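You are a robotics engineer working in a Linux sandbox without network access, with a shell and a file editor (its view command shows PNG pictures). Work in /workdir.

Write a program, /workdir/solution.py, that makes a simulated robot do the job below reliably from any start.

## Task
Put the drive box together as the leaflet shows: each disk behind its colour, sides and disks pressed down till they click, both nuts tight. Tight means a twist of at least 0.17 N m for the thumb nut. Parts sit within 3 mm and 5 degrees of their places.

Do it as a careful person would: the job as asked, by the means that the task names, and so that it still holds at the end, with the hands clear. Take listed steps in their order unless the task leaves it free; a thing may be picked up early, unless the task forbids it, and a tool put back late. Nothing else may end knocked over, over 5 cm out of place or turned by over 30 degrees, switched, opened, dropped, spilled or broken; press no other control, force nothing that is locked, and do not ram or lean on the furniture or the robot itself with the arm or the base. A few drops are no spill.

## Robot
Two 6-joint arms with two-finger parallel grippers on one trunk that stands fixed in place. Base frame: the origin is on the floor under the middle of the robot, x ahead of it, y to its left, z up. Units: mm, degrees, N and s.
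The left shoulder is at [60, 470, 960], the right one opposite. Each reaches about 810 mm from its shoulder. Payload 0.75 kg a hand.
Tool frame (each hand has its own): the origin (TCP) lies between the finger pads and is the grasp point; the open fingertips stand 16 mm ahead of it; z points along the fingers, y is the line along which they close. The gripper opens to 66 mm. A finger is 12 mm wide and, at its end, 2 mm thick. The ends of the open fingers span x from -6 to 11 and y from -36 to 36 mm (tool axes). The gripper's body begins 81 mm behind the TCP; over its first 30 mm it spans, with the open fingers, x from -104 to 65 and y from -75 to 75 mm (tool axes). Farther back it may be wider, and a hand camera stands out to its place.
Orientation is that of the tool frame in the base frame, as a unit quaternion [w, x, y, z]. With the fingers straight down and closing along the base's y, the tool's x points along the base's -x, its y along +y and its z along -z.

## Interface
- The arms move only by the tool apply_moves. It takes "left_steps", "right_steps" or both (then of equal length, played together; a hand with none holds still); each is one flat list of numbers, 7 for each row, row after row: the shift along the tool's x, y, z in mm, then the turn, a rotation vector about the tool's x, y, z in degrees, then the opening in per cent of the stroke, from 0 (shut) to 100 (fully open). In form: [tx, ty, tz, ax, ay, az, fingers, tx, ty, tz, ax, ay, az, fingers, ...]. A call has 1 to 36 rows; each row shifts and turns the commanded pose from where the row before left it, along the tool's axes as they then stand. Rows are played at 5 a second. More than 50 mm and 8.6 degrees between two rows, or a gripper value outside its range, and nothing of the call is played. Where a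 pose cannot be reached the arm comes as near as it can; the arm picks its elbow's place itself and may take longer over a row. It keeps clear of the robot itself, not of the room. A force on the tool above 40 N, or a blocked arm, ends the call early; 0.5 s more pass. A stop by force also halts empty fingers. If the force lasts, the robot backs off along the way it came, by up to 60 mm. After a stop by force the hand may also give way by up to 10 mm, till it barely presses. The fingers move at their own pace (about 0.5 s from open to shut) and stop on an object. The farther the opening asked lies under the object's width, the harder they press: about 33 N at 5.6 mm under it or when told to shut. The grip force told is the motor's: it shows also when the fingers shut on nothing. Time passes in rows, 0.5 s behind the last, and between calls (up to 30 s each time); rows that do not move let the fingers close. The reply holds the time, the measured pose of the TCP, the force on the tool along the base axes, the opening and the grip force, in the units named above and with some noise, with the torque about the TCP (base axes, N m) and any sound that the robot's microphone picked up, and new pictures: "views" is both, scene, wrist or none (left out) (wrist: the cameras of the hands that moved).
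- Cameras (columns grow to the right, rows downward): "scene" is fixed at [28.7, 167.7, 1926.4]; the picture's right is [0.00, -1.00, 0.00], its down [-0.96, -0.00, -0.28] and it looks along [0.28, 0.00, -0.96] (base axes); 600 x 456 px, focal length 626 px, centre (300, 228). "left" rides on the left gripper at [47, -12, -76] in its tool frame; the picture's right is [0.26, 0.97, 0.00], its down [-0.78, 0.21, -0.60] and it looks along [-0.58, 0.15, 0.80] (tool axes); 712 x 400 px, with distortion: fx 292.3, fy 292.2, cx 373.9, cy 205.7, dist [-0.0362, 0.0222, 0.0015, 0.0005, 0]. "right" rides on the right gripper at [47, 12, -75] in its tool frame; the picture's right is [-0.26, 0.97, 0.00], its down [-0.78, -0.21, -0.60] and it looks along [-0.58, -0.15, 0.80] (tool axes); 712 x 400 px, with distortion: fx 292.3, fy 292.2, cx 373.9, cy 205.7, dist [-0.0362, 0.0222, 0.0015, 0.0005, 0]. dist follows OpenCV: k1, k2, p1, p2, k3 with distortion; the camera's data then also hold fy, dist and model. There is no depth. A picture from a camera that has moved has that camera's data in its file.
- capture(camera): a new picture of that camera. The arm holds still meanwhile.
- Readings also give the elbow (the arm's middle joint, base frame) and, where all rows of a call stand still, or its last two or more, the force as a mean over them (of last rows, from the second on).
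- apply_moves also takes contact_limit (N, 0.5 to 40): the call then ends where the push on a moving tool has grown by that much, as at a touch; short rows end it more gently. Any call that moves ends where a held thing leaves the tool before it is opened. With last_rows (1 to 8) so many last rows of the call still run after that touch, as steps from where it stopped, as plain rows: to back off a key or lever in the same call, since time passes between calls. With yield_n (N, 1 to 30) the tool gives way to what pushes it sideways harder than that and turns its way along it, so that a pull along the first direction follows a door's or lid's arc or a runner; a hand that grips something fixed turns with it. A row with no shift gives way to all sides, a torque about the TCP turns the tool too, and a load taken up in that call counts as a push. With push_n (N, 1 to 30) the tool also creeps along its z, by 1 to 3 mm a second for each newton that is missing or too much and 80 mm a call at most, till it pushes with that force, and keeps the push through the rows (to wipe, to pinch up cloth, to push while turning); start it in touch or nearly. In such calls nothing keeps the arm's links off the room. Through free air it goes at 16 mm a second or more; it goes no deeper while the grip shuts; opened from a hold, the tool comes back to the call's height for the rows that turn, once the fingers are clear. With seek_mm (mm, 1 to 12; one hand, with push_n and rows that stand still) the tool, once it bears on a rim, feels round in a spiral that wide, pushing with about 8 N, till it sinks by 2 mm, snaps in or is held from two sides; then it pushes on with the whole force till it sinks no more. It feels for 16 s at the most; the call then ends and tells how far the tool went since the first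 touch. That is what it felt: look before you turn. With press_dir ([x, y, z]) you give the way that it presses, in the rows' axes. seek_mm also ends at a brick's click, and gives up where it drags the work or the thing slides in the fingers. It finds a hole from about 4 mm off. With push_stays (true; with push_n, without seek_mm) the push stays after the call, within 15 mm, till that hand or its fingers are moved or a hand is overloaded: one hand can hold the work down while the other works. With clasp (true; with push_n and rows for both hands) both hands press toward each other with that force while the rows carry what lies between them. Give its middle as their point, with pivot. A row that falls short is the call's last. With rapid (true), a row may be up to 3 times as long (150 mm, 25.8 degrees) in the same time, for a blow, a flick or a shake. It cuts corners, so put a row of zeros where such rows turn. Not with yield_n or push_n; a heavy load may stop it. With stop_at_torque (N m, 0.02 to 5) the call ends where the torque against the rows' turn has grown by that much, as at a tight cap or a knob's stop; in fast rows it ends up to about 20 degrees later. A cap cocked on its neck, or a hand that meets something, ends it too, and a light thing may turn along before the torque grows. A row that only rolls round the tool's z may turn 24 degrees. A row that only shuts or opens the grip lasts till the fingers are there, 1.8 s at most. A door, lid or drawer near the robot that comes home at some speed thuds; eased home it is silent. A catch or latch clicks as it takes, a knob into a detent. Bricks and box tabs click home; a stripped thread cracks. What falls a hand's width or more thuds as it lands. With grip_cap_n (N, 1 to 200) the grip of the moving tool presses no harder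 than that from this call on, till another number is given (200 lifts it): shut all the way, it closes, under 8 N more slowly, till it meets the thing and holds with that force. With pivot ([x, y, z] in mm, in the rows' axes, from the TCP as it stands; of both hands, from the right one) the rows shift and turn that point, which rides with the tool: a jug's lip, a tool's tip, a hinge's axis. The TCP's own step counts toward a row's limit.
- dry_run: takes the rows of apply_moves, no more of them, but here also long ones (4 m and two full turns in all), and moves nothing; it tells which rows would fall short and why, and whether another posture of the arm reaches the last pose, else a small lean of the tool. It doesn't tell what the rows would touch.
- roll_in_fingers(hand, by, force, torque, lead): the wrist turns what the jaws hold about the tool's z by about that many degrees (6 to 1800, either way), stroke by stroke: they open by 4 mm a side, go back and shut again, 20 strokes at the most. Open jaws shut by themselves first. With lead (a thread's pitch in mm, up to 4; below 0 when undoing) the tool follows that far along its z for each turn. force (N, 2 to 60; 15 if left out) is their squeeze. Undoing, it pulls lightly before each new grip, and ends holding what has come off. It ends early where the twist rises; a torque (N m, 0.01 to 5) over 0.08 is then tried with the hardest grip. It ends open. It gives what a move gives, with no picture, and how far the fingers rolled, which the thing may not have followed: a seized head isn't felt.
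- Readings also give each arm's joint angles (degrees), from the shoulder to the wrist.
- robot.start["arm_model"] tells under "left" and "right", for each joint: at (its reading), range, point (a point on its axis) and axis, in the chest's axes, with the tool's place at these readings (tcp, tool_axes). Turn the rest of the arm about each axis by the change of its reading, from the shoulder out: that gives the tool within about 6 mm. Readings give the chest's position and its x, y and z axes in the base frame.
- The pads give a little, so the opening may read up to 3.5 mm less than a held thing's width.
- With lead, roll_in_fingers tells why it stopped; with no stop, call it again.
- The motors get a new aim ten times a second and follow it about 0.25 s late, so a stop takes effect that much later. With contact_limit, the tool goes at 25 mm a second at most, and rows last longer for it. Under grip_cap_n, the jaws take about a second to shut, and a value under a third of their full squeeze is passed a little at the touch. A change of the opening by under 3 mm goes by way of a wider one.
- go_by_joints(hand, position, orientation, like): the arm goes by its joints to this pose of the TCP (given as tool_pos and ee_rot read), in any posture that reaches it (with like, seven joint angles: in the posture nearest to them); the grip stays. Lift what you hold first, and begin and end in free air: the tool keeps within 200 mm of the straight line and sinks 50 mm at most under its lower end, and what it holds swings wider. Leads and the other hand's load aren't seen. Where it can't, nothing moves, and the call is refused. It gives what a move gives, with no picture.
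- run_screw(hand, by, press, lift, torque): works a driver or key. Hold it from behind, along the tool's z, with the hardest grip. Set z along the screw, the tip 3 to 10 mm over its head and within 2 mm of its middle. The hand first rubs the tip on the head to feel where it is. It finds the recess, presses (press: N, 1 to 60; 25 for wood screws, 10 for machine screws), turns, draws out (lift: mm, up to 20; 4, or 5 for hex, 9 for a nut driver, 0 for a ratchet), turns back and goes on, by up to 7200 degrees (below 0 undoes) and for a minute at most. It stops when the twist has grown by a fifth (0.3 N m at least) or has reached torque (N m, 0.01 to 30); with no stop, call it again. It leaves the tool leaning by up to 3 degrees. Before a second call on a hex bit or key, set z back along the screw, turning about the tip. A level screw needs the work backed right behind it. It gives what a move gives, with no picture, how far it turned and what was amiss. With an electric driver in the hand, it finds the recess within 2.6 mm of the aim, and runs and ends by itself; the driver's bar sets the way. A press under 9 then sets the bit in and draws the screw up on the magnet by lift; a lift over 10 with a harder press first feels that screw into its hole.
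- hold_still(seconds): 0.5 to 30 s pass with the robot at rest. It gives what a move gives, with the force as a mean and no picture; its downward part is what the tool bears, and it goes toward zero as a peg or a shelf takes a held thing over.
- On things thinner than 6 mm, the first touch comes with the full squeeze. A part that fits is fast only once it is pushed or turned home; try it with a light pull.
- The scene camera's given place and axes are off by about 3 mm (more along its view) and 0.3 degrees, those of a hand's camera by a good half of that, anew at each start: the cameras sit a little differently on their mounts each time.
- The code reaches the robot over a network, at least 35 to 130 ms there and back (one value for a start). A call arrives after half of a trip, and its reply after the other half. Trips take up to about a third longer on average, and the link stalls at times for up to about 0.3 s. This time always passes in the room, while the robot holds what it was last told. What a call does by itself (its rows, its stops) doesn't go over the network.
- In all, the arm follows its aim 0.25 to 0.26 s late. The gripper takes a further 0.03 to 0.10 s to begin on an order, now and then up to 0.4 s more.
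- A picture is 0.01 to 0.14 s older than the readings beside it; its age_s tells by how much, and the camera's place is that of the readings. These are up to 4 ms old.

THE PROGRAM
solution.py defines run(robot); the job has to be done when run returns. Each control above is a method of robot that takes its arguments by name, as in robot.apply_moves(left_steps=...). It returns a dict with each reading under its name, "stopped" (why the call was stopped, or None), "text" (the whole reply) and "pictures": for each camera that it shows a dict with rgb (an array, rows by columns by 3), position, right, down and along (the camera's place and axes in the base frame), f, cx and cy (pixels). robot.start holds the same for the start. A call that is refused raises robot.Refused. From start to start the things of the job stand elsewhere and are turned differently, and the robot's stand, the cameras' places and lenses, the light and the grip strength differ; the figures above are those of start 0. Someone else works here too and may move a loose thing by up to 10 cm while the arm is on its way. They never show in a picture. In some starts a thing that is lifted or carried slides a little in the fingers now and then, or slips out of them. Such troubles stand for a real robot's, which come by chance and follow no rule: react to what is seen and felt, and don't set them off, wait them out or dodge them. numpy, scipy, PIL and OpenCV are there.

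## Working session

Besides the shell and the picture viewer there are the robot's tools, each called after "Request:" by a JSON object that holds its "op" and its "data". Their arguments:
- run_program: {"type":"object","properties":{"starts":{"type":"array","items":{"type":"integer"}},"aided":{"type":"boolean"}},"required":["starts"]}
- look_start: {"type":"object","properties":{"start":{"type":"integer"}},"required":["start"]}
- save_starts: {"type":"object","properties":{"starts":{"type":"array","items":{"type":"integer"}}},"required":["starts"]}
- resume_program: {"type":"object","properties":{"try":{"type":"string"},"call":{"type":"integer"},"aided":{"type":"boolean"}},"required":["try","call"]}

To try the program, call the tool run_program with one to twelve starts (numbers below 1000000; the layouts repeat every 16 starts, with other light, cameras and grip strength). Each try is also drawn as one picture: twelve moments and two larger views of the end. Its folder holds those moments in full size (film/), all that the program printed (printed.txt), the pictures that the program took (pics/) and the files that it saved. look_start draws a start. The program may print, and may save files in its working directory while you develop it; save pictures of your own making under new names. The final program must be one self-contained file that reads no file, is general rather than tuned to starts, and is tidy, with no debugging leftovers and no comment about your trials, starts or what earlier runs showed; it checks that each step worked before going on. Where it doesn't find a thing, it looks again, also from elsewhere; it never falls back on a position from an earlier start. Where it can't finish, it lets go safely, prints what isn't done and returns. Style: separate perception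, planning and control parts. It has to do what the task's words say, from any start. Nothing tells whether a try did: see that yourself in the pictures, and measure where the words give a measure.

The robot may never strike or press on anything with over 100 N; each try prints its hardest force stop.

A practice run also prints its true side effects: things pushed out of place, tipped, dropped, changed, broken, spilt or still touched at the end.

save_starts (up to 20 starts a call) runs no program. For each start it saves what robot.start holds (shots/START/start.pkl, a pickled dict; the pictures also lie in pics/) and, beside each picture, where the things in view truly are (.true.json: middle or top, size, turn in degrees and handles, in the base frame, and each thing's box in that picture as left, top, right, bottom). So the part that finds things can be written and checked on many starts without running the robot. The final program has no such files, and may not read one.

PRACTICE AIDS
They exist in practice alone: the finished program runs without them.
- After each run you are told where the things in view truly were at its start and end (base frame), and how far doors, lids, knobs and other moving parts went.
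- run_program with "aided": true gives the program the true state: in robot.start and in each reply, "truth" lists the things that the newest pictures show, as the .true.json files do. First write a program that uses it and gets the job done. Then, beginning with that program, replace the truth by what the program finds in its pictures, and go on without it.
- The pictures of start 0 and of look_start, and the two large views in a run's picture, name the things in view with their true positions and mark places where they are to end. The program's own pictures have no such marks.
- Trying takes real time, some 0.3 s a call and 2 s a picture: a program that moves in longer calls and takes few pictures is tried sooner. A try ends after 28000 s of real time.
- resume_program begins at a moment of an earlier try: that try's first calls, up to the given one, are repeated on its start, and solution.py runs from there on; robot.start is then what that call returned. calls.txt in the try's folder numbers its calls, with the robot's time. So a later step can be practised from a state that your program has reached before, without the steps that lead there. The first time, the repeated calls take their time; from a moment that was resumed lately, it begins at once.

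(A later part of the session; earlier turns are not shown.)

View /workdir/runs/002_start7/pics/000_left.png

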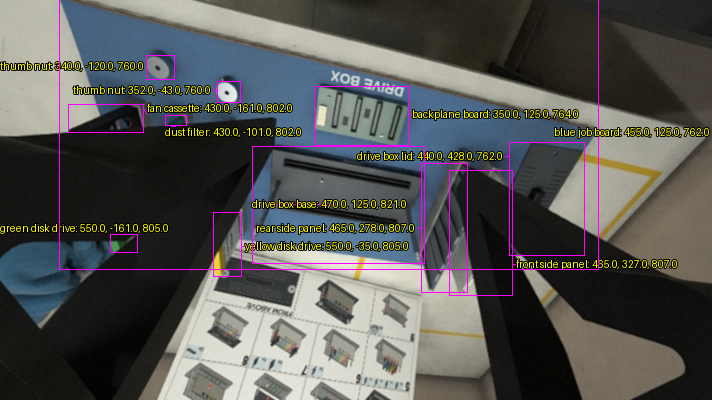

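```bash
mkdir -p /workdir/dev; cd /workdir; cat > dev/exlib.py <<'E'
import numpy as np, pickle, time
from scipy.spatial.transform import Rotation as Rot
np.set_printoptions(precision=2,suppress=True,linewidth=200)
def Q(q): return Rot.from_quat([q[1],q[2],q[3],q[0]]).as_matrix()
def rv(v): return Rot.from_rotvec(np.radians(v)).as_matrix()
DOWN=np.diag([-1.,1,-1])
def ori(yaw=0,pitch=0,roll=0):
    # pitch>0: fingers swing to the hand's forward (-tool x)
    return rv([0,0,yaw])@rv([0,-pitch,0])@rv([roll,0,0])@DOWN
class Ex:
    def __init__(s,robot):
        s.r=robot; s.last=robot.start; s.log=[]; s.pics=[]
        s.cmd={h:s.pose(h) for h in('left','right')}
        s.rec('start',robot.start)
    def rec(s,tag,rep):
        s.last={**s.last,**rep}
        d={k:v for k,v in rep.items() if k!='pictures'}
        d['tag']=tag; d['cmd']={h:(c[0].copy(),c[1].copy()) for h,c in s.cmd.items()}
        d['pictures']={c:{k:v for k,v in p.items()} for c,p in rep.get('pictures',{}).items()}
        s.log.append(d); return rep
    def pose(s,h): return np.array(s.last[h+'_tool_pos'],float),Q(s.last[h+'_ee_rot'])
    def move(s,h,p,R=None,g=100,step=40,ang=8,tag='',extra=0,quiet=False,**kw):
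        p0,R0=s.cmd[h]; p=np.array(p,float); R=R0 if R is None else R
        w=np.degrees(Rot.from_matrix(R0.T@R).as_rotvec())
        n=int(max(1,np.ceil(np.linalg.norm(p-p0)/step),np.ceil(np.linalg.norm(w)/ang)))
        rows=[]
        for i in range(n):
            Ri=R0@rv(w*i/n); rows.append([*(Ri.T@(p-p0)/n),*(w/n),g])
        rows+=[[0,0,0,0,0,0,g]]*extra
        s.cmd[h]=(p,R)
        while rows:
            k=dict(kw)
            if len(rows)>36: k.pop('views',None)
            rep=s.r.apply_moves(**{h+'_steps':[float(x) for r in rows[:36] for x in r]},**k); rows=rows[36:]
            s.rec(tag,rep)
            if rep['stopped']: print('STOP',rep['stopped']); break
        pm,Rm=s.pose(h)
        if not quiet: print(len(s.log)-1,tag,h,'t',rep['time_s'],'cmd',p,'err',pm-p,np.degrees(Rot.from_matrix(Rm@R.T).as_rotvec()),'F',rep[h+'_contact_force'],'w',rep[h+'_width'],rep[h+'_grip_force'],rep.get('sound',''))
        if rep['stopped']: s.cmd[h]=s.pose(h)
        return rep
    def look(s,h,target,dist,yaw=0,pitch=0,roll=0,tag='look',**kw):
        R=ori(yaw,pitch,roll); sg=1 if h=='left' else -1
        c=np.array([47,-12*sg,-76.]); a=np.array([-.45,.15*sg,.88]); a/=np.linalg.norm(a)
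        p=np.array(target)-R@(c+a*dist)
        return s.move(h,p,R,tag=tag,views='wrist',extra=2,**kw)
    def truth(s,name):
        t=s.last['truth']
        t=t['things'] if isinstance(t,dict) and 'things' in t else t
        return [a for a in t if a['name']==name]
    def save(s): pickle.dump(s.log,open('log.pkl','wb'))
E
cat > dev/e1.py <<'E'
def run(robot):
    e=Ex(robot)
    print([k for k in dir(robot) if not k.startswith('_')])
    print(type(robot.start.get('truth')), str(robot.start.get('truth'))[:300])
    try:
        h='left'
        r=e.move(h,[400,180,1050],ori(0,10),views='wrist',extra=2)
        print(r['text']); print(r.keys())
        print(e.truth('drive box leaflet'))
        L=e.truth('drive box leaflet')[0]
        c=np.array(L['centre'])
        for dz,dx in((70,-10),(0,-40),(-60,-65)):
            for dy in (150,50,-50,-150)[::1 if dz else -1]:
                e.look(h,c+[dx,dy,dz+15],190,0,15 if dz>-10 else 5)
        print(robot.capture(camera='left')['text'])
        print(robot.hold_still(seconds=1)['text'])
        print(robot.dry_run(left_steps=[0,0,-500,0,0,0,100])['text'])
    finally: e.save()
E
cat dev/exlib.py dev/e1.py > solution.py; grep -l leaflet shots/*/pics/*.true.json | head -3;  python3 -c "
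import json
for i in (1,3,4):
  print([a for a in json.load(open(f'shots/{i}/pics/000_scene.true.json'))['things'] if 'leaf' in a['name']])"
```

```text
shots/1/pics/000_left.true.json
shots/1/pics/000_right.true.json
shots/1/pics/000_scene.true.json
[{'name': 'drive box leaflet', 'centre': [715.0, 105.0, 873.0], 'size': [420.0, 193.0, 265.0], 'yaw': -100.0, 'tilt': 0, 'foot_top_z': [740.0, 1005.0], 'box': [94, 38, 315, 228]}]
[]
[]
```

Request:
{"op": "run_program", "data": {"starts": [0], "aided": true}}

```text
start 0: the program ran to its end; ended at 21 s after 16 calls; force stops 0; side effects: none; picture: runs/003_start0/film.png
truly, at the start (base frame, mm): backplane board middle [300.0, 225.0, 764.0], turned -90.0 degrees; fan cassette middle [380.0, -61.0, 802.0], turned -90.0 degrees; dust filter middle [380.0, -1.0, 802.0], turned -90.0 degrees; controller card middle [380.0, 53.0, 802.0], turned -90.0 degrees; drive box lid middle [415.0, 505.0, 762.0], turned 0.0 degrees; front side panel middle [415.0, 427.0, 807.0], turned 0.0 degrees; rear side panel middle [415.0, 378.0, 807.0], turned 0.0 degrees; red disk drive middle [500.0, -19.0, 805.0], turned -90.0 degrees; yellow disk drive middle [500.0, 65.0, 805.0], turned -90.0 degrees; green disk drive middle [500.0, -61.0, 805.0], turned -90.0 degrees; blue disk drive middle [500.0, 23.0, 805.0], turned -90.0 degrees; thumb nut middle [310.0, 68.0, 760.0], turned -86.0 degrees; thumb nut middle [290.0, -20.0, 760.0], turned -90.0 degrees; drive box base middle [420.0, 225.0, 821.0], turned -90.0 degrees; blue job board middle [405.0, 225.0, 762.0], turned -90.0 degrees
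truly, at the end (base frame, mm): backplane board middle [300.0, 225.0, 764.0], turned -90.0 degrees; fan cassette middle [380.0, -61.0, 802.0], turned -90.0 degrees; dust filter middle [380.0, -1.0, 802.0], turned -90.0 degrees; controller card middle [380.0, 53.0, 802.0], turned -90.0 degrees; drive box lid middle [415.0, 505.0, 762.0], turned 0.0 degrees; front side panel middle [415.0, 427.0, 807.0], turned 0.0 degrees; rear side panel middle [415.0, 378.0, 807.0], turned 0.0 degrees; red disk drive middle [500.0, -19.0, 805.0], turned -90.0 degrees; yellow disk drive middle [500.0, 65.0, 805.0], turned -90.0 degrees; green disk drive middle [500.0, -61.0, 805.0], turned -90.0 degrees; blue disk drive middle [500.0, 23.0, 805.0], turned -90.0 degrees; thumb nut middle [310.0, 68.0, 760.0], turned -86.0 degrees; thumb nut middle [290.0, -20.0, 760.0], turned -90.0 degrees; drive box base middle [420.0, 225.0, 821.0], turned -90.0 degrees; drive box leaflet middle [706.0, 116.0, 873.0], turned -85.0 degrees; blue job board middle [405.0, 225.0, 762.0], turned -90.0 degrees
3.0, 265.0], 'yaw': -85.0, 'tilt': 0, 'foot_top_z': [740.0, 1005.0]}]
2 look left t 3.9 cmd [ 635.17  249.49 1036.17] err [-38.47  -9.99   1.43] [-0.03  1.22  0.23] F [-8.1, 3.1, -2.7] w 65.9 0.1 
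3 look left t 4.7 cmd [ 635.17  149.49 1036.17] err [-38.27  88.51   1.43] [-0.14  1.11  0.21] F [-1.7, 1.6, 0.5] w 65.9 0.1 
4 look left t 5.6 cmd [ 635.17   49.49 1036.17] err [-38.97 185.71   0.33] [-0.11  1.22 -0.01] F [-4.3, 3.7, -1.2] w 65.9 0.0 
5 look left t 6.4 cmd [ 635.17  -50.51 1036.17] err [-39.97 282.91   0.13] [-0.23  1.11 -0.03] F [-4.2, 2.5, -1.1] w 65.9 0.0 
6 look left t 8.1 cmd [605.17 -50.51 966.17] err [-41.27 281.71 -12.77] [0.45 2.48 0.06] F [13.6, -6.5, 1.4] w 65.9 0.2 
7 look left t 9.8 cmd [605.17  49.49 966.17] err [-39.27 281.71  -8.77] [0.07 2.26 0.36] F [11.9, -3.8, 0.8] w 65.9 0.1 
8 look left t 11.3 cmd [605.17 149.49 966.17] err [-41.87 280.71 -10.27] [-0.26  2.37  0.2 ] F [10.8, -1.6, 1.6] w 65.9 0.0 
9 look left t 12.9 cmd [605.17 249.49 966.17] err [-43.27 280.81  -7.57] [-0.73  1.79  0.25] F [-4.7, -1.1, -3.8] w 65.9 0.0 
10 look left t 14.3 cmd [594.67 249.49 915.55] err [-43.37 280.51  -1.55] [-0.45  0.99 -0.13] F [-8.1, -0.5, -1.2] w 65.9 0.1 
11 look left t 15.9 cmd [594.67 149.49 915.55] err [-44.57 279.11  -4.95] [-0.45  1.68 -0.25] F [0.9, -0.1, -1.1] w 65.9 0.1 
12 look left t 17.6 cmd [594.67  49.49 915.55] err [-45.97 279.91   0.05] [-0.45  0.99 -0.25] F [-9.4, 2.4, -1.9] w 65.9 0.1 
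13 look left t 19.2 cmd [594.67 -50.51 915.55] err [-43.57 280.41   0.15] [-0.1   0.99 -0.23] F [-10.5, 5.9, -2.6] w 65.9 0.1 
taken
time_s: 20.9
left_tool_pos: [551.3, 229.9, 915.8]
left_ee_rot: [0.035, 0.002, 0.999, -0.001]
left_contact_force: [-9.4, 4.3, -1.8]
left_mean force: [-10.54, 5.16, -1.7]
left_moment: [-0.16, -0.15, -0.03]
left_width: 65.9
left_grip_force: 0.0
left_joint angles: [26.7, 39.4, 0.0, 58.0, -1.7, 78.9, 26.7]
left_elbow: [271.0, 364.0, 1154.1]
right_tool_pos: [390.1, -616.1, 957.1]
right_ee_rot: [-0.012, 0.003, 1.0, 0.004]
right_contact_force: [0.7, 0.1, -0.3]
right_mean force: [0.84, -0.31, -0.26]
right_moment: [0.05, 0.01, -0.02]
right_width: 65.9
right_grip_force: 0.1
right_joint angles: [-23.8, 4.4, 0.0, 104.6, -0.2, 72.5, -23.5]
right_elbow: [135.0, -503.0, 1254.9]
chest position: [0.1, 0.1, 960.0]
chest axes: [[1.0, 0.0, 0.0], [0.0, 1.0, 0.0], [0.0, 0.0, 1.0]]
left hand would fall short: row 1 (row 1: the arm is stretched; short by 356.0 mm and 0.0 degrees; no clear posture reaches the last pose from here)
```

```bash
cd /workdir; ls runs/003_start0 runs/003_start0/film; head -c 2500 runs/003_start0/printed.txt; cut -c1-250 runs/003_start0/calls.txt | head -8; python3 -c "
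import pickle
L=pickle.load(open('runs/003_start0/log.pkl','rb'))
for i in (2,3,6): print([l for l in L[i]['text'].split('\n') if not l.startswith(('right','chest','truth'))])
"
```

```text
runs/003_start0:
calls.txt
film
film.png
log.pkl
pics
printed.txt
solution.py

runs/003_start0/film:
00_0s.png
01_0s.png
02_6s.png
03_6s.png
04_6s.png
05_11s.png
06_11s.png
07_18s.png
08_18s.png
09_18s.png
10_21s.png
11_21s.png
['Refused', 'start']
<class 'list'> [{'name': 'backplane board', 'centre': [300.0, 225.0, 764.0], 'size': [116.0, 56.0, 9.0], 'yaw': -90.0, 'tilt': 0, 'foot_top_z': [760.0, 769.0]}, {'name': 'fan cassette', 'centre': [380.0, -61.0, 802.0], 'size': [15.0, 70.0, 100.0], 'yaw': -90.0, 'tilt': 0, 'foot_top_z': [752.0, 852.0]}, {'name': 'd
1  left t 2.0 cmd [ 400.  180. 1050.] err [-1.9  1.7 -2.3] [0.68 0.24 0.17] F [-5.4, 5.4, -2.5] w 65.9 0.1 
time_s: 2.0
left_tool_pos: [398.1, 181.7, 1047.7]
left_ee_rot: [0.085, -0.001, 0.996, 0.006]
left_contact_force: [-5.4, 5.4, -2.5]
left_mean force: [-4.61, 4.7, -2.44]
left_moment: [0.17, 0.11, 0.03]
left_width: 65.9
left_grip_force: 0.1
left_joint angles: [43.7, 12.1, 0.0, 77.2, -7.2, 84.2, 44.1]
left_elbow: [148.0, 386.1, 1241.0]
right_tool_pos: [390.2, -616.0, 957.1]
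right_ee_rot: [-0.012, 0.003, 1.0, 0.004]
right_contact_force: [0.6, 0.3, 0.8]
right_mean force: [1.41, -0.65, 0.74]
right_moment: [0.1, 0.08, -0.04]
right_width: 65.9
right_grip_force: 0.1
right_joint angles: [-23.8, 4.5, 0.0, 104.5, -0.1, 72.6, -23.5]
right_elbow: [136.0, -503.0, 1253.9]
left joints allow a turn about the tool's z of: [210.0, -130.0]
chest position: [0.1, 0.1, 960.0]
chest axes: [[1.0, 0.0, 0.0], [0.0, 1.0, 0.0], [0.0, 0.0, 1.0]]
dict_keys(['stopped', 'text', 'time_s', 'left_tool_pos', 'left_ee_rot', 'left_contact_force', 'left_mean force', 'left_moment', 'left_width', 'left_grip_force', 'left_joint angles', 'left_elbow', 'right_tool_pos', 'right_ee_rot', 'right_contact_force', 'right_mean force', 'right_moment', 'right_width', 'right_grip_force', 'right_joint angles', 'right_elbow', "left joints allow a turn about the tool's z of", 'chest position', 'chest axes', 'truth', 'pictures'])
[{'name': 'drive box leaflet', 'centre': [706.0, 116.0, 873.0], 'size': [420.0, 193.0, 265.0], 'yaw': -85.0, 'tilt': 0, 'foot_top_z': [740.0, 1005.0]}]
2 look left t 3.9 cmd [ 635.17  249.49 1036.17] err [-38.47  -9.99   1.43] [-0.03  1.22  0.23] F [-8.1, 3.1, -2.7] w 65.9 0.1 
3 look left t 4.7 cmd [ 635.17  149.49 1036.17] err [-38.27  88.51   1.43] [-0.14  1.11  0.21] F [-1.7, 1.6, 0.5] w 65.9 0.1 
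4 look left t 5.6 cmd [ 635.17   49.49 1036.17] err [-38.97 185.71   0.33] [-0.11  1.22 -0.01] F [-4.3, 3.7, -1.2] w 65.9 0.0 
5 look left t 6.4 cmd [ 635.17  -50.51 1036.17] err [-39.97 282.91   0.13] [-0.23  1.11 -0.03] F [-4.2, 2.5, -1.1] w 65.9 0.0 
6 look left t 8.1 cmd [605.17 -50.51 966.17] err [-41.27 281.71 -12.77] [0.45 2.48 0.06] F [13.6, -6.5, 11 2.0 s apply_moves
2 3.9 s apply_moves
3 4.7 s apply_moves
4 5.6 s apply_moves
5 6.4 s apply_moves
6 8.1 s apply_moves
7 9.8 s apply_moves
8 11.3 s apply_moves
['time_s: 3.9', 'left_tool_pos: [596.7, 239.5, 1037.6]', 'left_ee_rot: [0.12, -0.002, 0.993, 0.0]', 'left_contact_force: [-8.1, 3.1, -2.7]', 'left_moment: [0.01, -0.18, 0.02]', 'left_width: 65.9', 'left_grip_force: 0.1', 'left_joint angles: [25.3, 49.0, 0.0, 17.5, -6.0, 100.9, 23.7]', 'left_elbow: [300.0, 357.1, 1112.2]', 'left hand out of reach, approached as far as the arm can: row 6 (row 6: the arm is stretched; short by 5.0 mm and 0.0 degrees)', "left joints allow a turn about the tool's z of: [190.0, -150.0]"]
['time_s: 4.7', 'left_tool_pos: [596.9, 238.0, 1037.6]', 'left_ee_rot: [0.121, -0.002, 0.993, -0.001]', 'left_contact_force: [-1.7, 1.6, 0.5]', 'left_moment: [0.03, -0.05, -0.01]', 'left_width: 65.9', 'left_grip_force: 0.1', 'left_joint angles: [25.4, 50.2, 0.0, 15.1, -6.0, 102.0, 23.7]', 'left_elbow: [303.2, 354.9, 1106.0]', 'left hand out of reach, approached as far as the arm can: row 1 (row 1: the arm is stretched; short by 31.0 mm and 0.0 degrees)', "left joints allow a turn about the tool's z of: [190.0, -150.0]"]
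['time_s: 8.1', 'left_tool_pos: [563.9, 231.2, 953.4]', 'left_ee_rot: [0.109, 0.0, 0.994, 0.004]', 'left_contact_force: [13.6, -6.5, 1.4]', 'left_mean force: [12.21, -6.71, 0.82]', 'left_moment: [0.07, 0.23, 0.0]', 'left_width: 65.9', 'left_grip_force: 0.2', 'left_joint angles: [27.5, 34.8, 0.0, 59.7, -6.3, 74.6, 28.6]', 'left_elbow: [254.8, 367.9, 1172.1]', "left joints allow a turn about the tool's z of: [200.0, -140.0]"]
```

```bash
cd /workdir; ls runs/003_start0/pics | head -40 | tr '\n' ' '; cat > dev/v.py <<'E'
import sys,cv2,numpy as np
# usage: v.py out scale cols files...
out,sc,cols=sys.argv[1],float(sys.argv[2]),int(sys.argv[3])
ims=[]
for f in sys.argv[4:]:
    crop=None
    if ':' in f: f,crop=f.split(':'); crop=list(map(int,crop.split(',')))
    im=cv2.imread(f)
    if crop: im=im[crop[1]:crop[3],crop[0]:crop[2]]
    if ('left' in f or 'right' in f): im=im[::-1,::-1]
    ims.append(cv2.resize(im,None,fx=sc,fy=sc,interpolation=cv2.INTER_CUBIC if sc>1 else cv2.INTER_AREA))
H=max(i.shape[0] for i in ims);W=max(i.shape[1] for i in ims)
ims=[cv2.copyMakeBorder(i,0,H-i.shape[0],0,W-i.shape[1],0) for i in ims]
while len(ims)%cols: ims.append(ims[0]*0)
cv2.imwrite(out,np.vstack([np.hstack(ims[i:i+cols]) for i in range(0,len(ims),cols)]))
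E
P=runs/003_start0/pics; python3 dev/v.py pics/a.png 1.3 2 $P/001_left.png $P/002_left.png $P/006_left.png $P/013_left.png
```

```text
000_left.json 000_left.png 000_right.json 000_right.png 000_scene.json 000_scene.png 001_left.json 001_left.png 002_left.json 002_left.png 003_left.json 003_left.png 004_left.json 004_left.png 006_left.json 006_left.png 007_left.json 007_left.png 008_left.json 008_left.png 009_left.json 009_left.png 011_left.json 011_left.png 012_left.json 012_left.png 013_left.json 013_left.png 014_left.json 014_left.png 016_left.json 016_left.png 017_left.json 017_left.png 
```

View /workdir/pics/a.png

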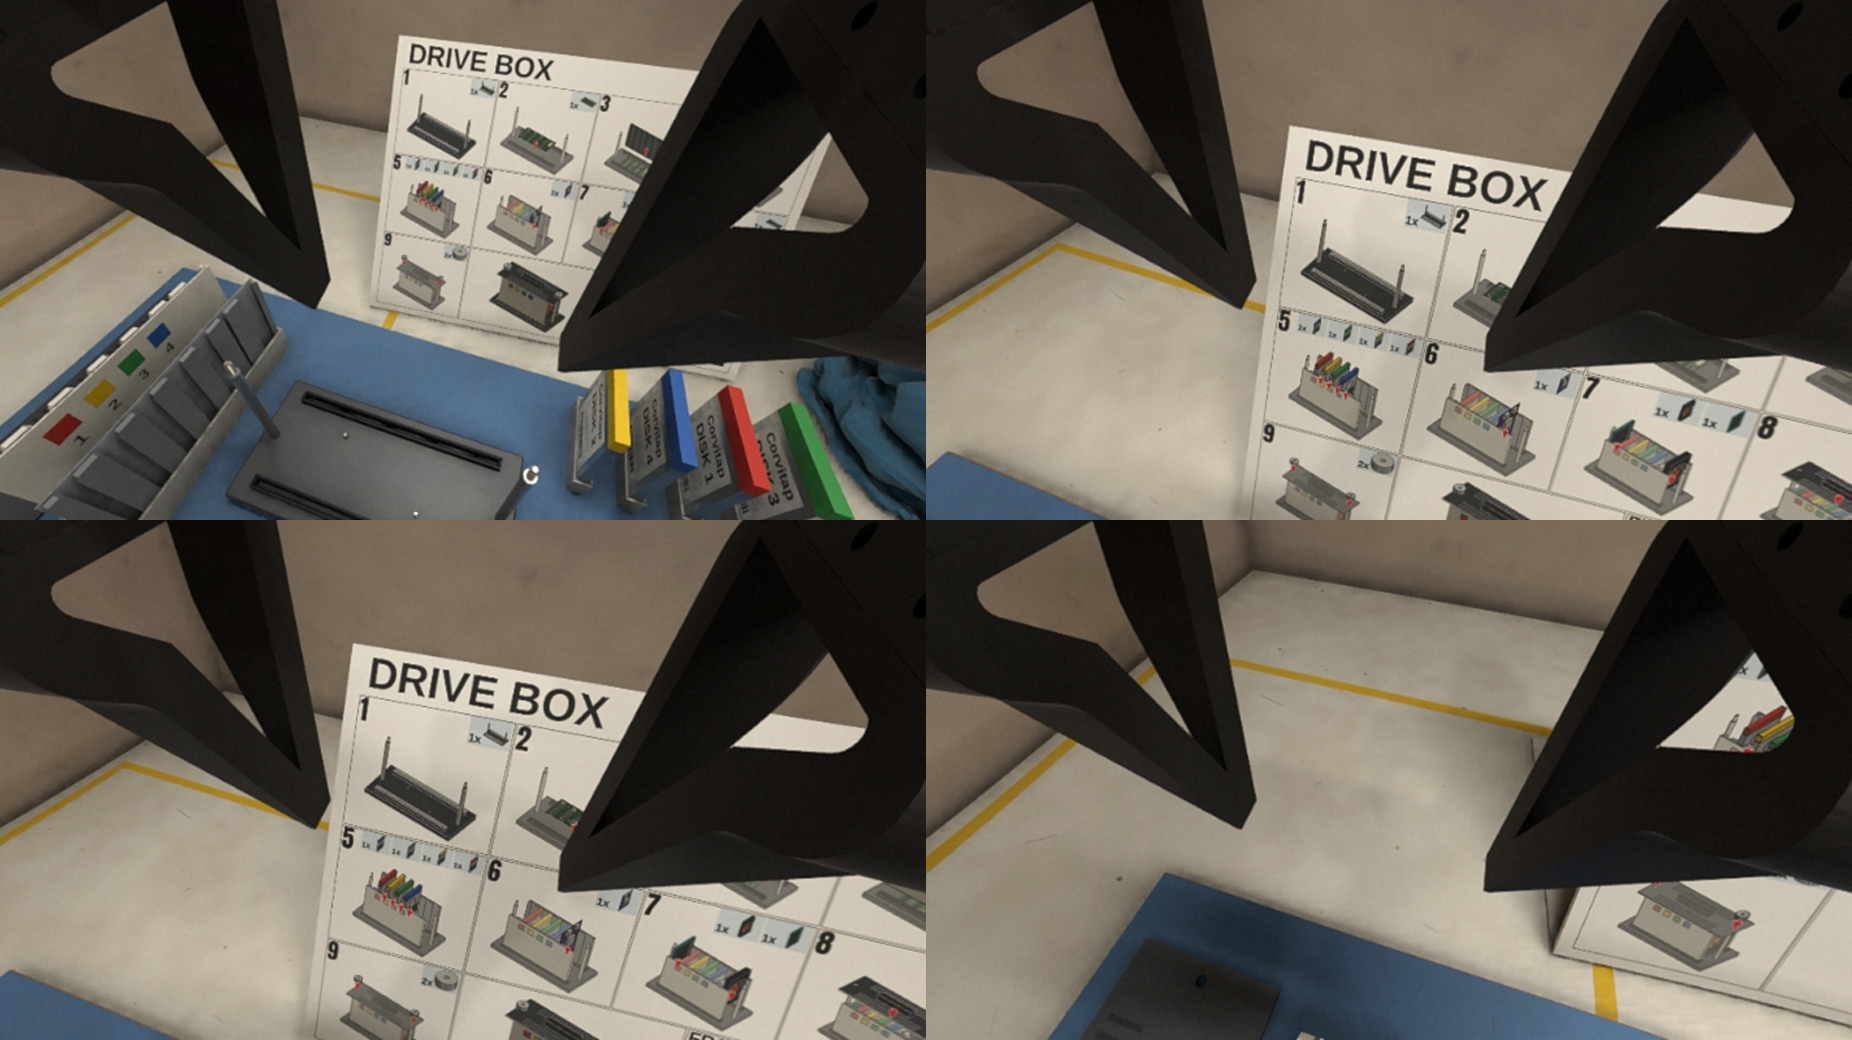

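```bash
cd /workdir; cat >> dev/exlib.py <<'E'
def reach(h,p,R):
    sh=np.array([60,470 if h=='left' else -470,960.])
    return np.linalg.norm(np.array(p)-R[:,2]*199.7-sh)
def lookpose(h,target,dist,yaw=0,pitch=0,roll=0,ax=-.35):
    R=ori(yaw,pitch,roll); sg=1 if h=='left' else -1
    c=np.array([47,-12*sg,-76.]); a=np.array([ax,.12*sg,.9]); a/=np.linalg.norm(a)
    return np.array(target)-R@(c+a*dist),R
E
cat > dev/e2.py <<'E'
def plan(B):
    V=[]
    def add(h,t,d,yaw,pitch,roll=0,ax=-.35): V.append((h,*lookpose(h,B+np.array(t),d,yaw,pitch,roll,ax)))
    l='left'
    for y in (100,0,-100): add(l,[0,y,0],330,0,-5)
    add(l,[0,0,0],270,-60,0); add(l,[0,0,0],270,-90,0);add(l,[0,0,0],270,-30,10);add(l,[0,0,0],260,0,0);add(l,[0,0,0],260,0,-20);add(l,[0,0,0],270,60,0);add(l,[0,0,0],270,90,0)
    add(l,[-120,0,10],200,90,0);add(l,[-120,0,10],170,45,0);add(l,[-120,0,10],150,0,0);add(l,[-120,0,10],170,0,30);add(l,[-120,0,10],190,0,45);add(l,[-120,0,10],190,-40,40);add(l,[-120,0,10],250,-40,0)
    add(l,[-5,160,100],190,0,0)
    for x in (-60,0,55): add(l,[x,153,100],150,90,0)
    for x in (45,-55): add(l,[x,153,80],220,90,25)
    for x in (-55,45): add(l,[x,175,110],135,90,-20)
    add(l,[-5,175,110],150,0,-15)
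    for x in (-55,45): add(l,[x,202,100],150,-90,0)
    for x in (45,-55): add(l,[x,202,70],200,-90,25)
    add(l,[-5,202,100],230,-45,0)
    add(l,[-69,345,10],260,0,0);add(l,[-69,345,10],200,0,10);add(l,[-69,400,10],170,0,20);add(l,[-69,345,10],260,-50,10)
    add(l,[-20,100,100],200,0,10);add(l,[0,100,125],150,0,30);add(l,[0,-100,125],150,-30,30)
    add(l,[-40,-172,80],190,-60,20);add(l,[-40,-172,80],190,-90,25);add(l,[-40,-226,90],170,-60,30);add(l,[80,-160,90],200,-60,30)
    add(l,[0,0,100],250,-30,20)
    for y,z,x in ((60,190,320),(-40,190,320),(-120,190,320),(-120,120,280),(-40,120,280),(60,120,280)): add(l,[x,y,z],230,-20,40)
    add(l,[0,200,100],250,0,0)
    r='right'
    add(r,[0,-230,50],300,30,10);add(r,[80,-250,90],180,60,25);add(r,[80,-286,60],210,90,35);add(r,[-40,-286,60],200,90,35);add(r,[-40,-250,90],170,45,20);add(r,[-40,-190,90],170,45,20);add(r,[-40,-200,80],190,0,25)
    add(r,[-130,-210,10],240,30,10);add(r,[-130,-245,10],150,20,20);add(r,[-130,-230,10],180,20,45);add(r,[-130,-210,10],270,30,10)
    add(r,[0,-230,100],250,30,20)
    for y,z,x in ((-200,190,320),(-200,120,280),(-200,60,240)): add(r,[x,y,z],230,15,40 if z>100 else 20)
    return V
def run(robot):
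    e=Ex(robot)
    B=np.array(e.truth('drive box base')[0]['centre']);B[2]=752
    try:
        for h,p,R in plan(B):
            if reach(h,p,R)>595: print('skip',p); continue
            e.move(h,p,R,views='wrist',extra=3,tag='look',quiet=True)
    finally: e.save()
if __name__=='__main__':
    B=np.array([370,125,752.])
    for i,(h,p,R) in enumerate(plan(B)): print(i,h,(p-B).round(),round(reach(h,p,R)),end=' | ')
E
cat dev/exlib.py dev/e2.py > solution.py; python3 solution.py; grep -o '"drive box leaflet[^}]*' shots/11/pics/*true.json
```

```text
0 left [-51.  71. 235.] 449 | 1 left [-51. -29. 235.] 516 | 2 left [ -51. -129.  235.] 593 | 3 left [-43.  33. 174.] 443 | 4 left [-21.  50. 174.] 445 | 5 left [-80.  21. 162.] 396 | 6 left [-47. -20. 164.] 477 | 7 left [ 13. -20. 170.] 555 | 8 left [ -7. -54. 174.] 528 | 9 left [ 21. -50. 174.] 542 | 10 left [-107.  -25.  119.] 436 | 11 left [-124.  -16.   91.] 415 | 12 left [-127.   -6.   73.] 402 | 13 left [-173.   -9.   73.] 358 | 14 left [-206.  -11.   65.] 358 | 15 left [-189.   43.   73.] 221 | 16 left [-165.   13.  165.] 395 | 17 left [-26. 149. 200.] 395 | 18 left [-54. 146. 163.] 359 | 19 left [  6. 146. 163.] 404 | 20 left [ 61. 146. 163.] 449 | 21 left [ 60.  70. 182.] 539 | 22 left [-40.  70. 182.] 476 | 23 left [-50. 190. 156.] 306 | 24 left [ 50. 190. 156.] 394 | 25 left [  5. 169. 172.] 436 | 26 left [-61. 209. 163.] 323 | 27 left [ 39. 209. 163.] 405 | 28 left [ 32. 271. 158.] 367 | 29 left [-68. 271. 158.] 276 | 30 left [-42. 216. 237.] 375 | 31 left [-116.  325.  174.] 257 | 32 left [-112.  332.  113.] 192 | 33 left [-110.  391.   81.] 152 | 34 left [-132.  389.  164.] 229 | 35 left [-63.  87. 203.] 385 | 36 left [-37.  94. 176.] 336 | 37 left [-36. -87. 176.] 448 | 38 left [ -77. -131.  166.] 484 | 39 left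 [ -51. -111.  161.] 472 | 40 left [ -74. -185.  153.] 495 | 41 left [  31. -100.  172.] 482 | 42 left [-90.  30. 231.] 386 | 43 left [206.  84. 272.] 500 | 44 left [206. -16. 272.] 551 | 45 left [206. -96. 272.] 601 | 46 left [166. -96. 202.] 553 | 47 left [166. -16. 202.] 498 | 48 left [166.  84. 202.] 442 | 49 left [-43. 181. 255.] 399 | 50 right [ -95. -256.  238.] 435 | 51 right [  44. -292.  165.] 411 | 52 right [  66. -377.  140.] 402 | 53 right [ -53. -369.  135.] 295 | 54 right [ -75. -273.  161.] 360 | 55 right [ -75. -213.  161.] 408 | 56 right [-101. -189.  161.] 446 | 57 right [-194. -227.  147.] 386 | 58 right [-159. -248.   67.] 338 | 59 right [-205. -247.   61.] 301 | 60 right [-210. -231.  172.] 388 | 61 right [ -90. -260.  231.] 401 | 62 right [ 204. -214.  272.] 566 | 63 right [ 164. -214.  202.] 515 | 64 right [ 158. -205.  176.] 570 | shots/11/pics/000_left.true.json:"drive box leaflet", "centre": [657.0, 76.0, 873.0], "size": [420.0, 193.0, 265.0], "yaw": -94.0, "tilt": 0, "foot_top_z": [740.0, 1005.0], "box": [8, 103, 373, 422]
shots/11/pics/000_right.true.json:"drive box leaflet", "centre": [657.0, 76.0, 873.0], "size": [420.0, 193.0, 265.0], "yaw": -94.0, "tilt": 0, "foot_top_z": [740.0, 1005.0], "box": [409, 206, 719, 421]
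shots/11/pics/000_scene.true.json:"drive box leaflet", "centre": [657.0, 76.0, 873.0], "size": [420.0, 193.0, 265.0], "yaw": -94.0, "tilt": 0, "foot_top_z": [740.0, 1005.0], "box": [46, 0, 325, 197]
```

Request:
{"op": "run_program", "data": {"starts": [11], "aided": true}}

```text
start 11: the program ran to its end; ended at 122 s after 64 calls; force stops 2, the hardest at 46 N; side effects: store disk0 is still touched; store back does not stay where it was left; picture: runs/004_start11/film.png
truly, at the start (base frame, mm): backplane board middle [250.0, 125.0, 764.0], turned -90.0 degrees; fan cassette middle [330.0, -161.0, 802.0], turned -90.0 degrees; dust filter middle [330.0, -101.0, 802.0], turned -90.0 degrees; controller card middle [330.0, -47.0, 802.0], turned -90.0 degrees; drive box lid middle [301.0, 470.0, 762.0], turned -9.0 degrees; front side panel middle [365.0, 327.0, 807.0], turned 0.0 degrees; rear side panel middle [365.0, 278.0, 807.0], turned 0.0 degrees; red disk drive middle [450.0, -119.0, 805.0], turned -90.0 degrees; yellow disk drive middle [450.0, -35.0, 805.0], turned -90.0 degrees; green disk drive middle [450.0, -161.0, 805.0], turned -90.0 degrees; blue disk drive middle [450.0, -77.0, 805.0], turned -90.0 degrees; thumb nut middle [249.0, -66.0, 760.0], turned 61.0 degrees; thumb nut middle [240.0, -120.0, 760.0], turned -90.0 degrees; drive box base middle [370.0, 125.0, 821.0], turned -90.0 degrees; blue job board middle [355.0, 125.0, 762.0], turned -90.0 degrees; drive box leaflet middle [657.0, 76.0, 873.0], turned -94.0 degrees
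truly, at the end (base frame, mm): backplane board middle [280.0, 177.0, 764.0], turned -95.0 degrees; fan cassette middle [337.0, -114.0, 802.0], turned -94.0 degrees; dust filter middle [342.0, -55.0, 802.0], turned -95.0 degrees; controller card middle [346.0, -2.0, 802.0], turned -94.0 degrees; drive box lid middle [356.0, 517.0, 762.0], turned -13.0 degrees; front side panel middle [410.0, 370.0, 807.0], turned -4.0 degrees; rear side panel middle [408.0, 321.0, 811.0], turned -4.0 degrees; red disk drive middle [460.0, -85.0, 805.0], turned -94.0 degrees; yellow disk drive middle [467.0, 1.0, 805.0], turned -94.0 degrees; green disk drive middle [457.0, -124.0, 805.0], turned -94.0 degrees; blue disk drive middle [464.0, -40.0, 805.0], turned -94.0 degrees; thumb nut middle [264.0, -14.0, 760.0], turned 56.0 degrees; thumb nut middle [251.0, -67.0, 760.0], turned -95.0 degrees; drive box leaflet middle [657.0, 76.0, 873.0], turned -94.0 degrees; drive box base middle [399.0, 167.0, 821.0], turned -94.0 degrees; blue staff t-shirt middle [577.0, -366.0, 784.0], its own corners (two of the hem, then the upper outer ends) [[483.0, -373.0, 743.0], [587.0, -347.0, 742.0], [496.0, -494.0, 752.0], [508.0, -306.0, 741.0]], the middle of its top edge [687.0, -397.0, 745.0], 12% lying open
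STOP stopped in row 5 (right hand): the force on the tool passed its limit at 40 N (the readings are from after the stop); the commanded pose is now the measured one
STOP stopped in row 6 (left hand): the arm was blocked (hand on something outside); the commanded pose is now the measured one
STOP stopped in row 8 (left hand): the force on the tool passed its limit at 46 N (the readings are from after the stop); the commanded pose is now the measured one
skip [ 576.1    29.04 1023.77]
```

```bash
cd /workdir; python3 -c "
import pickle,numpy as np
np.set_printoptions(precision=0,suppress=True,linewidth=200)
L=pickle.load(open('runs/004_start11/log.pkl','rb'))
for i,l in enumerate(L):
  h=list(l['pictures'])[0] if i else 'left'
  b=[a for a in l['truth'] if a['name']=='blue job board']
  if l['stopped'] or i<6 or 14<i<26 or 'reach' in l['text']: print(i,h,l['cmd'][h][0]-[370,125,752],np.array(l[h+'_tool_pos'])-l['cmd'][h][0],np.array(l[h+'_joint angles']),(l['stopped'] or '')[:40],b and b[0]['centre'],[x[:90] for x in l['text'].split('\n') if 'reach' in x])
"
```

```text
0 left [-10.  88. 279.] [0. 0. 0.] [41.  8.  0. 86.  0. 87. 40.]  [355.0, 125.0, 762.0] []
1 left [-51.  71. 235.] [-1. -1. -2.] [45.  7.  0. 95.  3. 81. 44.]  [355.0, 125.0, 762.0] []
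2 left [-51. -29. 235.] [-1.  1.  1.] [54. 21.  0. 74.  4. 87. 53.]  [355.0, 125.0, 762.0] []
3 left [ -51. -129.  235.] [  2.  15. -10.] [59. 41.  0. 44.  4. 99. 60.] stopped in row 5 (right hand): the force [355.0, 125.0, 762.0] []
4 left [-43.  33. 174.] [-0.  1.  3.] [ 49.  14.   0.  97.   0.  69. -11.]  [355.0, 125.0, 762.0] []
5 left [-21.  50. 174.] [-1.  1.  3.] [ 46.  14.   0.  97.   0.  68. -45.]  [355.0, 125.0, 762.0] []
15 left [-206.  -11.   65.] [29. -2. 17.] [ 86.  19.   0. 119. -48.  49. 121.]  [355.0, 125.0, 762.0] ['left hand out of reach, approached as far as the arm can: row 1 (row 1: the arm would meet']
16 left [-189.   43.   73.] [34. -3. 13.] [ 68.   3.   0. 145. -90.  10. 120.]  [355.0, 125.0, 762.0] []
17 left [-165.   13.  165.] [  9.  29. -79.] [ 68.   2.   0. 145. -80.   9. 110.]  [355.0, 125.0, 762.0] ["left hand out of reach, approached as far as the arm can: row 1 (row 1: the arm can't take"]
18 left [-26. 149. 200.] [-68. -32. -99.] [  37.   -4.    0.  149. -103.  -15.  128.] stopped in row 6 (left hand): the arm wa [379.0, 167.0, 762.0] []
19 left [-54. 146. 163.] [-39. -19. -62.] [  39.   -6.    0.  148. -134.  -12.  170.]  [379.0, 167.0, 762.0] ['left hand out of reach, approached as far as the arm can: row 3 (row 3: joint 6 at its end']
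20 left [  6. 146. 163.] [-98. -23. -60.] [  40.   -6.    0.  148. -134.  -12.  170.]  [379.0, 167.0, 762.0] ['left hand out of reach, approached as far as the arm can: row 1 (row 1: joint 6 at its end']
21 left [ 61. 146. 163.] [-153.  -26.  -58.] [  40.   -6.    0.  148. -134.  -12.  170.]  [379.0, 167.0, 762.0] ['left hand out of reach, approached as far as the arm can: row 1 (row 1: joint 6 at its end']
22 left [ 60.  70. 182.] [-189.   48.  -78.] [  60.   -9.    0.  158. -118.   14.  172.]  [379.0, 167.0, 762.0] ['left hand out of reach, approached as far as the arm can: row 3 (row 3: joint 6 at its end']
23 left [-40.  70. 182.] [-90.  52. -78.] [  59.  -10.    0.  158. -119.   14.  174.]  [379.0, 167.0, 762.0] ['left hand out of reach, approached as far as the arm can: row 1 (row 1: joint 6 at its end']
24 left [-50. 190. 156.] [ 39. -74. -67.] [  23.   21.    0.  112. -147.  -59.  172.]  [379.0, 167.0, 762.0] []
25 left [ 50. 190. 156.] [-63. -83. -65.] [  24.   21.    0.  111. -147.  -59.  172.]  [379.0, 167.0, 762.0] ['left hand out of reach, approached as far as the arm can: row 1 (row 1: joint 6 at its end']
27 left [-61. 209. 163.] [ 25. -52. -94.] [  25.    9.    0.  134. -147.  -30.   44.] stopped in row 8 (left hand): the force  [379.0, 167.0, 762.0] []
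28 left [ 39. 209. 163.] [-19. -18. -15.] [  21.    7.    0.  113. -172.  -57.  102.]  [385.0, 169.0, 762.0] ['left hand out of reach, approached as far as the arm can: row 6 (row 6: joint 4 at its end']
36 left [-63.  87. 203.] [-48. 134. -34.] [  27.  -26.    0.  144. -172.  -49.  171.]  [385.0, 169.0, 762.0] ['left hand out of reach, approached as far as the arm can: row 5 (row 5: joint 4, 6 at its ']
38 left [-36. -87. 176.] [-77. 241. -32.] [  42.  -23.    0.  154. -167.  -15.  166.]  [385.0, 169.0, 762.0] ['left hand out of reach, approached as far as the arm can: row 3 (row 3: joint 6 at its end']
59 right [-205. -247.   61.] [49. -1.  9.] [ 75.  15.   0. 124. -32.  33.  80.]  [385.0, 169.0, 762.0] ['right hand out of reach, approached as far as the arm can: row 1 (row 1: the arm would mee']
62 right [ 204. -214.  272.] [ -30.   -2. -142.] [38. 65.  0. 16. -2. 93. 17.]  [] ['right hand out of reach, approached as far as the arm can: row 5 (row 5: the arm is stretc']
```

View /workdir/runs/004_start11/film.png

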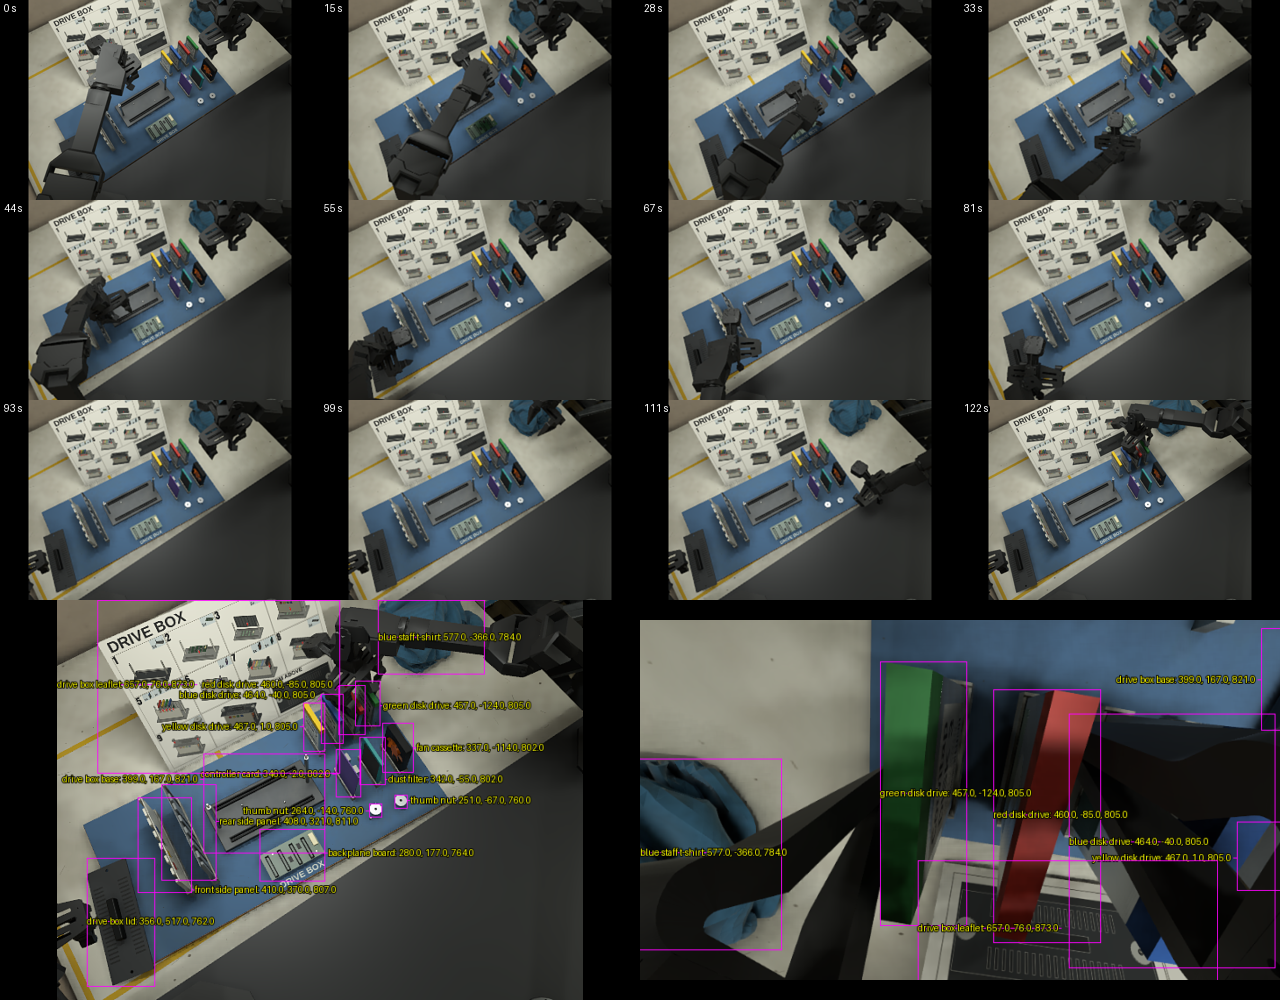

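```bash
cd /workdir; cat > dev/kin.py <<'E'
import numpy as np, pickle, time
from scipy.spatial.transform import Rotation as Rot
np.set_printoptions(precision=2,suppress=True,linewidth=200)
def Q(q): return Rot.from_quat([q[1],q[2],q[3],q[0]]).as_matrix()
def rv(v): return Rot.from_rotvec(np.radians(v)).as_matrix()
def lg(R): return np.degrees(Rot.from_matrix(R).as_rotvec())
def Rx(a): a=np.radians(a);c,s=np.cos(a),np.sin(a);return np.array([[1,0,0],[0,c,-s],[0,s,c]])
def Ry(a): a=np.radians(a);c,s=np.cos(a),np.sin(a);return np.array([[c,0,s],[0,1,0],[-s,0,c]])
def Rz(a): a=np.radians(a);c,s=np.cos(a),np.sin(a);return np.array([[c,-s,0],[s,c,0],[0,0,1]])
DOWN=np.diag([-1.,1,-1]); FL=np.array([[0,0,1],[0,1,0],[-1,0,0.]])
SG={'left':np.array([-1,1,1,-1,1,-1.]),'right':np.ones(6)}
SH={'left':np.array([60,470,960.]),'right':np.array([60,-470,960.])}
UP=np.array([59.55,0,300]);FA=300.;HA=199.7
def ori(yaw=0,pitch=0,roll=0): return Rz(yaw)@Ry(-pitch)@Rx(roll)@DOWN
def fk(h,q):
    q=np.array(q)*SG[h]
    A=Rz(q[0])@Ry(q[1]);el=SH[h]+A@UP
    B=A@Ry(q[2]-90);wr=el+B[:,0]*FA
    R=B@Rx(q[3])@Ry(q[4])@Rx(q[5])@FL
    return wr+R[:,2]*HA,R
def ik(h,p,R):
    w=p-R[:,2]*HA-SH[h];d=np.linalg.norm(w);U=np.linalg.norm(UP)
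    if d>U+FA: return None
    q0=np.degrees(np.arctan2(w[1],w[0]));el=np.degrees(np.arcsin(w[2]/d))
    a=np.degrees(np.arccos((U*U+d*d-FA*FA)/(2*U*d)));b=np.degrees(np.arccos((FA*FA+d*d-U*U)/(2*FA*d)))
    q1=90-(el+a)-np.degrees(np.arctan2(UP[0],UP[2]));q2=(b-el)+90-q1
    M=(Rz(q0)@Ry(q1+q2-90)).T@R@FL.T
    q4=np.degrees(np.arccos(np.clip(M[0,0],-1,1)));q3=np.degrees(np.arctan2(M[1,0],-M[2,0]));q5=np.degrees(np.arctan2(M[0,1],M[0,2]))
    return np.array([q0,q1,q2,q3,q4,q5])*SG[h]
def J(l,h): return np.array(l[h+'_joint angles'])[[0,1,3,4,5,6]]
E
cat > t2.py <<'E'
import sys;sys.path.insert(0,'dev')
from kin import *
L=pickle.load(open('runs/004_start11/log.pkl','rb'))
for h in ('left','right'):
  E=[]
  for l in L:
    p,R=fk(h,J(l,h));E.append([*(p-l[h+'_tool_pos']),*lg(R@Q(l[h+'_ee_rot']).T),*(R.T@(p-l[h+'_tool_pos']))])
  print(np.mean(E,0),np.std(E,0))
  print(ik(h,np.array(L[5][h+'_tool_pos']),Q(L[5][h+'_ee_rot'])),J(L[5],h))
  C=[]
  for l in L:
    if h in l['pictures']:
      c=l['pictures'][h];R=Q(l[h+'_ee_rot']);Rc=np.c_[c['right'],c['down'],c['along']]
      C.append([*(R.T@(c['position']-l[h+'_tool_pos'])),*lg(R.T@Rc)])
  print('cam',np.mean(C,0),np.std(C,0))
for i in (15,17,59):print([x for x in L[i]['text'].split('\n') if 'reach' in x],L[i]['left_tool_pos'],L[i]['right_tool_pos'])
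print(L[15].keys())
for i in range(16):
    d=pickle.load(open(f'shots/{i}/start.pkl','rb'))['pictures']
    print([(d[c]['f'],d[c]['cx'],d[c]['cy'],d[c].get('dist')) for c in d]) if i<4 else 0
E
python3 t2.py
```

```text
[-0.11  0.06 -0.03  0.03  0.04 -0.03  0.14  0.03 -0.01] [0.23 0.23 0.24 0.06 0.07 0.06 0.25 0.23 0.21]
[ 45.47  13.86  97.33   0.37  68.35 -44.83] [ 45.5  13.8  97.4   0.4  68.3 -44.9]
cam [ 46.75 -12.08 -76.7  -31.14 -23.93  72.45] [0.44 0.31 0.2  0.06 0.05 0.05]
[-0.22  0.1   0.31  0.03  0.05  0.06  0.22  0.1  -0.31] [0.39 0.2  0.31 0.08 0.05 0.05 0.39 0.21 0.31]
[ 60.47  15.8   64.17   0.   100.95  60.13] [ 60.4  15.9  64.1   0.1 101.   60. ]
cam [ 47.24  13.12 -76.55 -25.71 -33.34 100.81] [0.53 0.24 0.21 0.06 0.04 0.04]
["left hand out of reach, approached as far as the arm can: row 1 (row 1: the arm would meet the robot's body; short by 10.0 mm and 4.0 degrees)"] [193.8, 111.7, 834.3] [272.9, -94.5, 1085.2]
["left hand out of reach, approached as far as the arm can: row 1 (row 1: the arm can't take that pose from this posture; short by 15.0 mm and 6.0 degrees)"] [214.5, 167.5, 837.9] [273.2, -94.3, 1085.2]
["right hand out of reach, approached as far as the arm can: row 1 (row 1: the arm would meet the robot's body; short by 12.0 mm and 6.0 degrees)"] [305.3, 545.6, 949.6] [213.4, -122.9, 822.3]
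dict_keys(['stopped', 'text', 'time_s', 'left_tool_pos', 'left_ee_rot', 'left_contact_force', 'left_moment', 'left_width', 'left_grip_force', 'left_joint angles', 'left_elbow', 'left hand out of reach, approached as far as the arm can', 'right_tool_pos', 'right_ee_rot', 'right_contact_force', 'right_moment', 'right_width', 'right_grip_force', 'right_joint angles', 'right_elbow', "left joints allow a turn about the tool's z of", 'chest position', 'chest axes', 'stops so far', 'truth', 'tag', 'cmd', 'pictures'])
[(626.4, 300.0, 228.0, None), (292.3, 373.9, 205.7, array([-0.04,  0.02,  0.  ,  0.  ,  0.  ])), (292.3, 373.9, 205.7, array([-0.04,  0.02,  0.  ,  0.  ,  0.  ]))]
[(626.4, 300.0, 228.0, None), (292.3, 373.9, 205.7, array([-0.04,  0.02,  0.  ,  0.  ,  0.  ])), (292.3, 373.9, 205.7, array([-0.04,  0.02,  0.  ,  0.  ,  0.  ]))]
[(538.4, 300.0, 228.0, None), (292.3, 373.9, 205.7, array([-0.04,  0.02,  0.  ,  0.  ,  0.  ])), (292.3, 373.9, 205.7, array([-0.04,  0.02,  0.  ,  0.  ,  0.  ]))]
[(626.4, 300.0, 228.0, None), (292.3, 373.9, 205.7, array([-0.04,  0.02,  0.  ,  0.  ,  0.  ])), (292.3, 373.9, 205.7, array([-0.04,  0.02,  0.  ,  0.  ,  0.  ]))]
```

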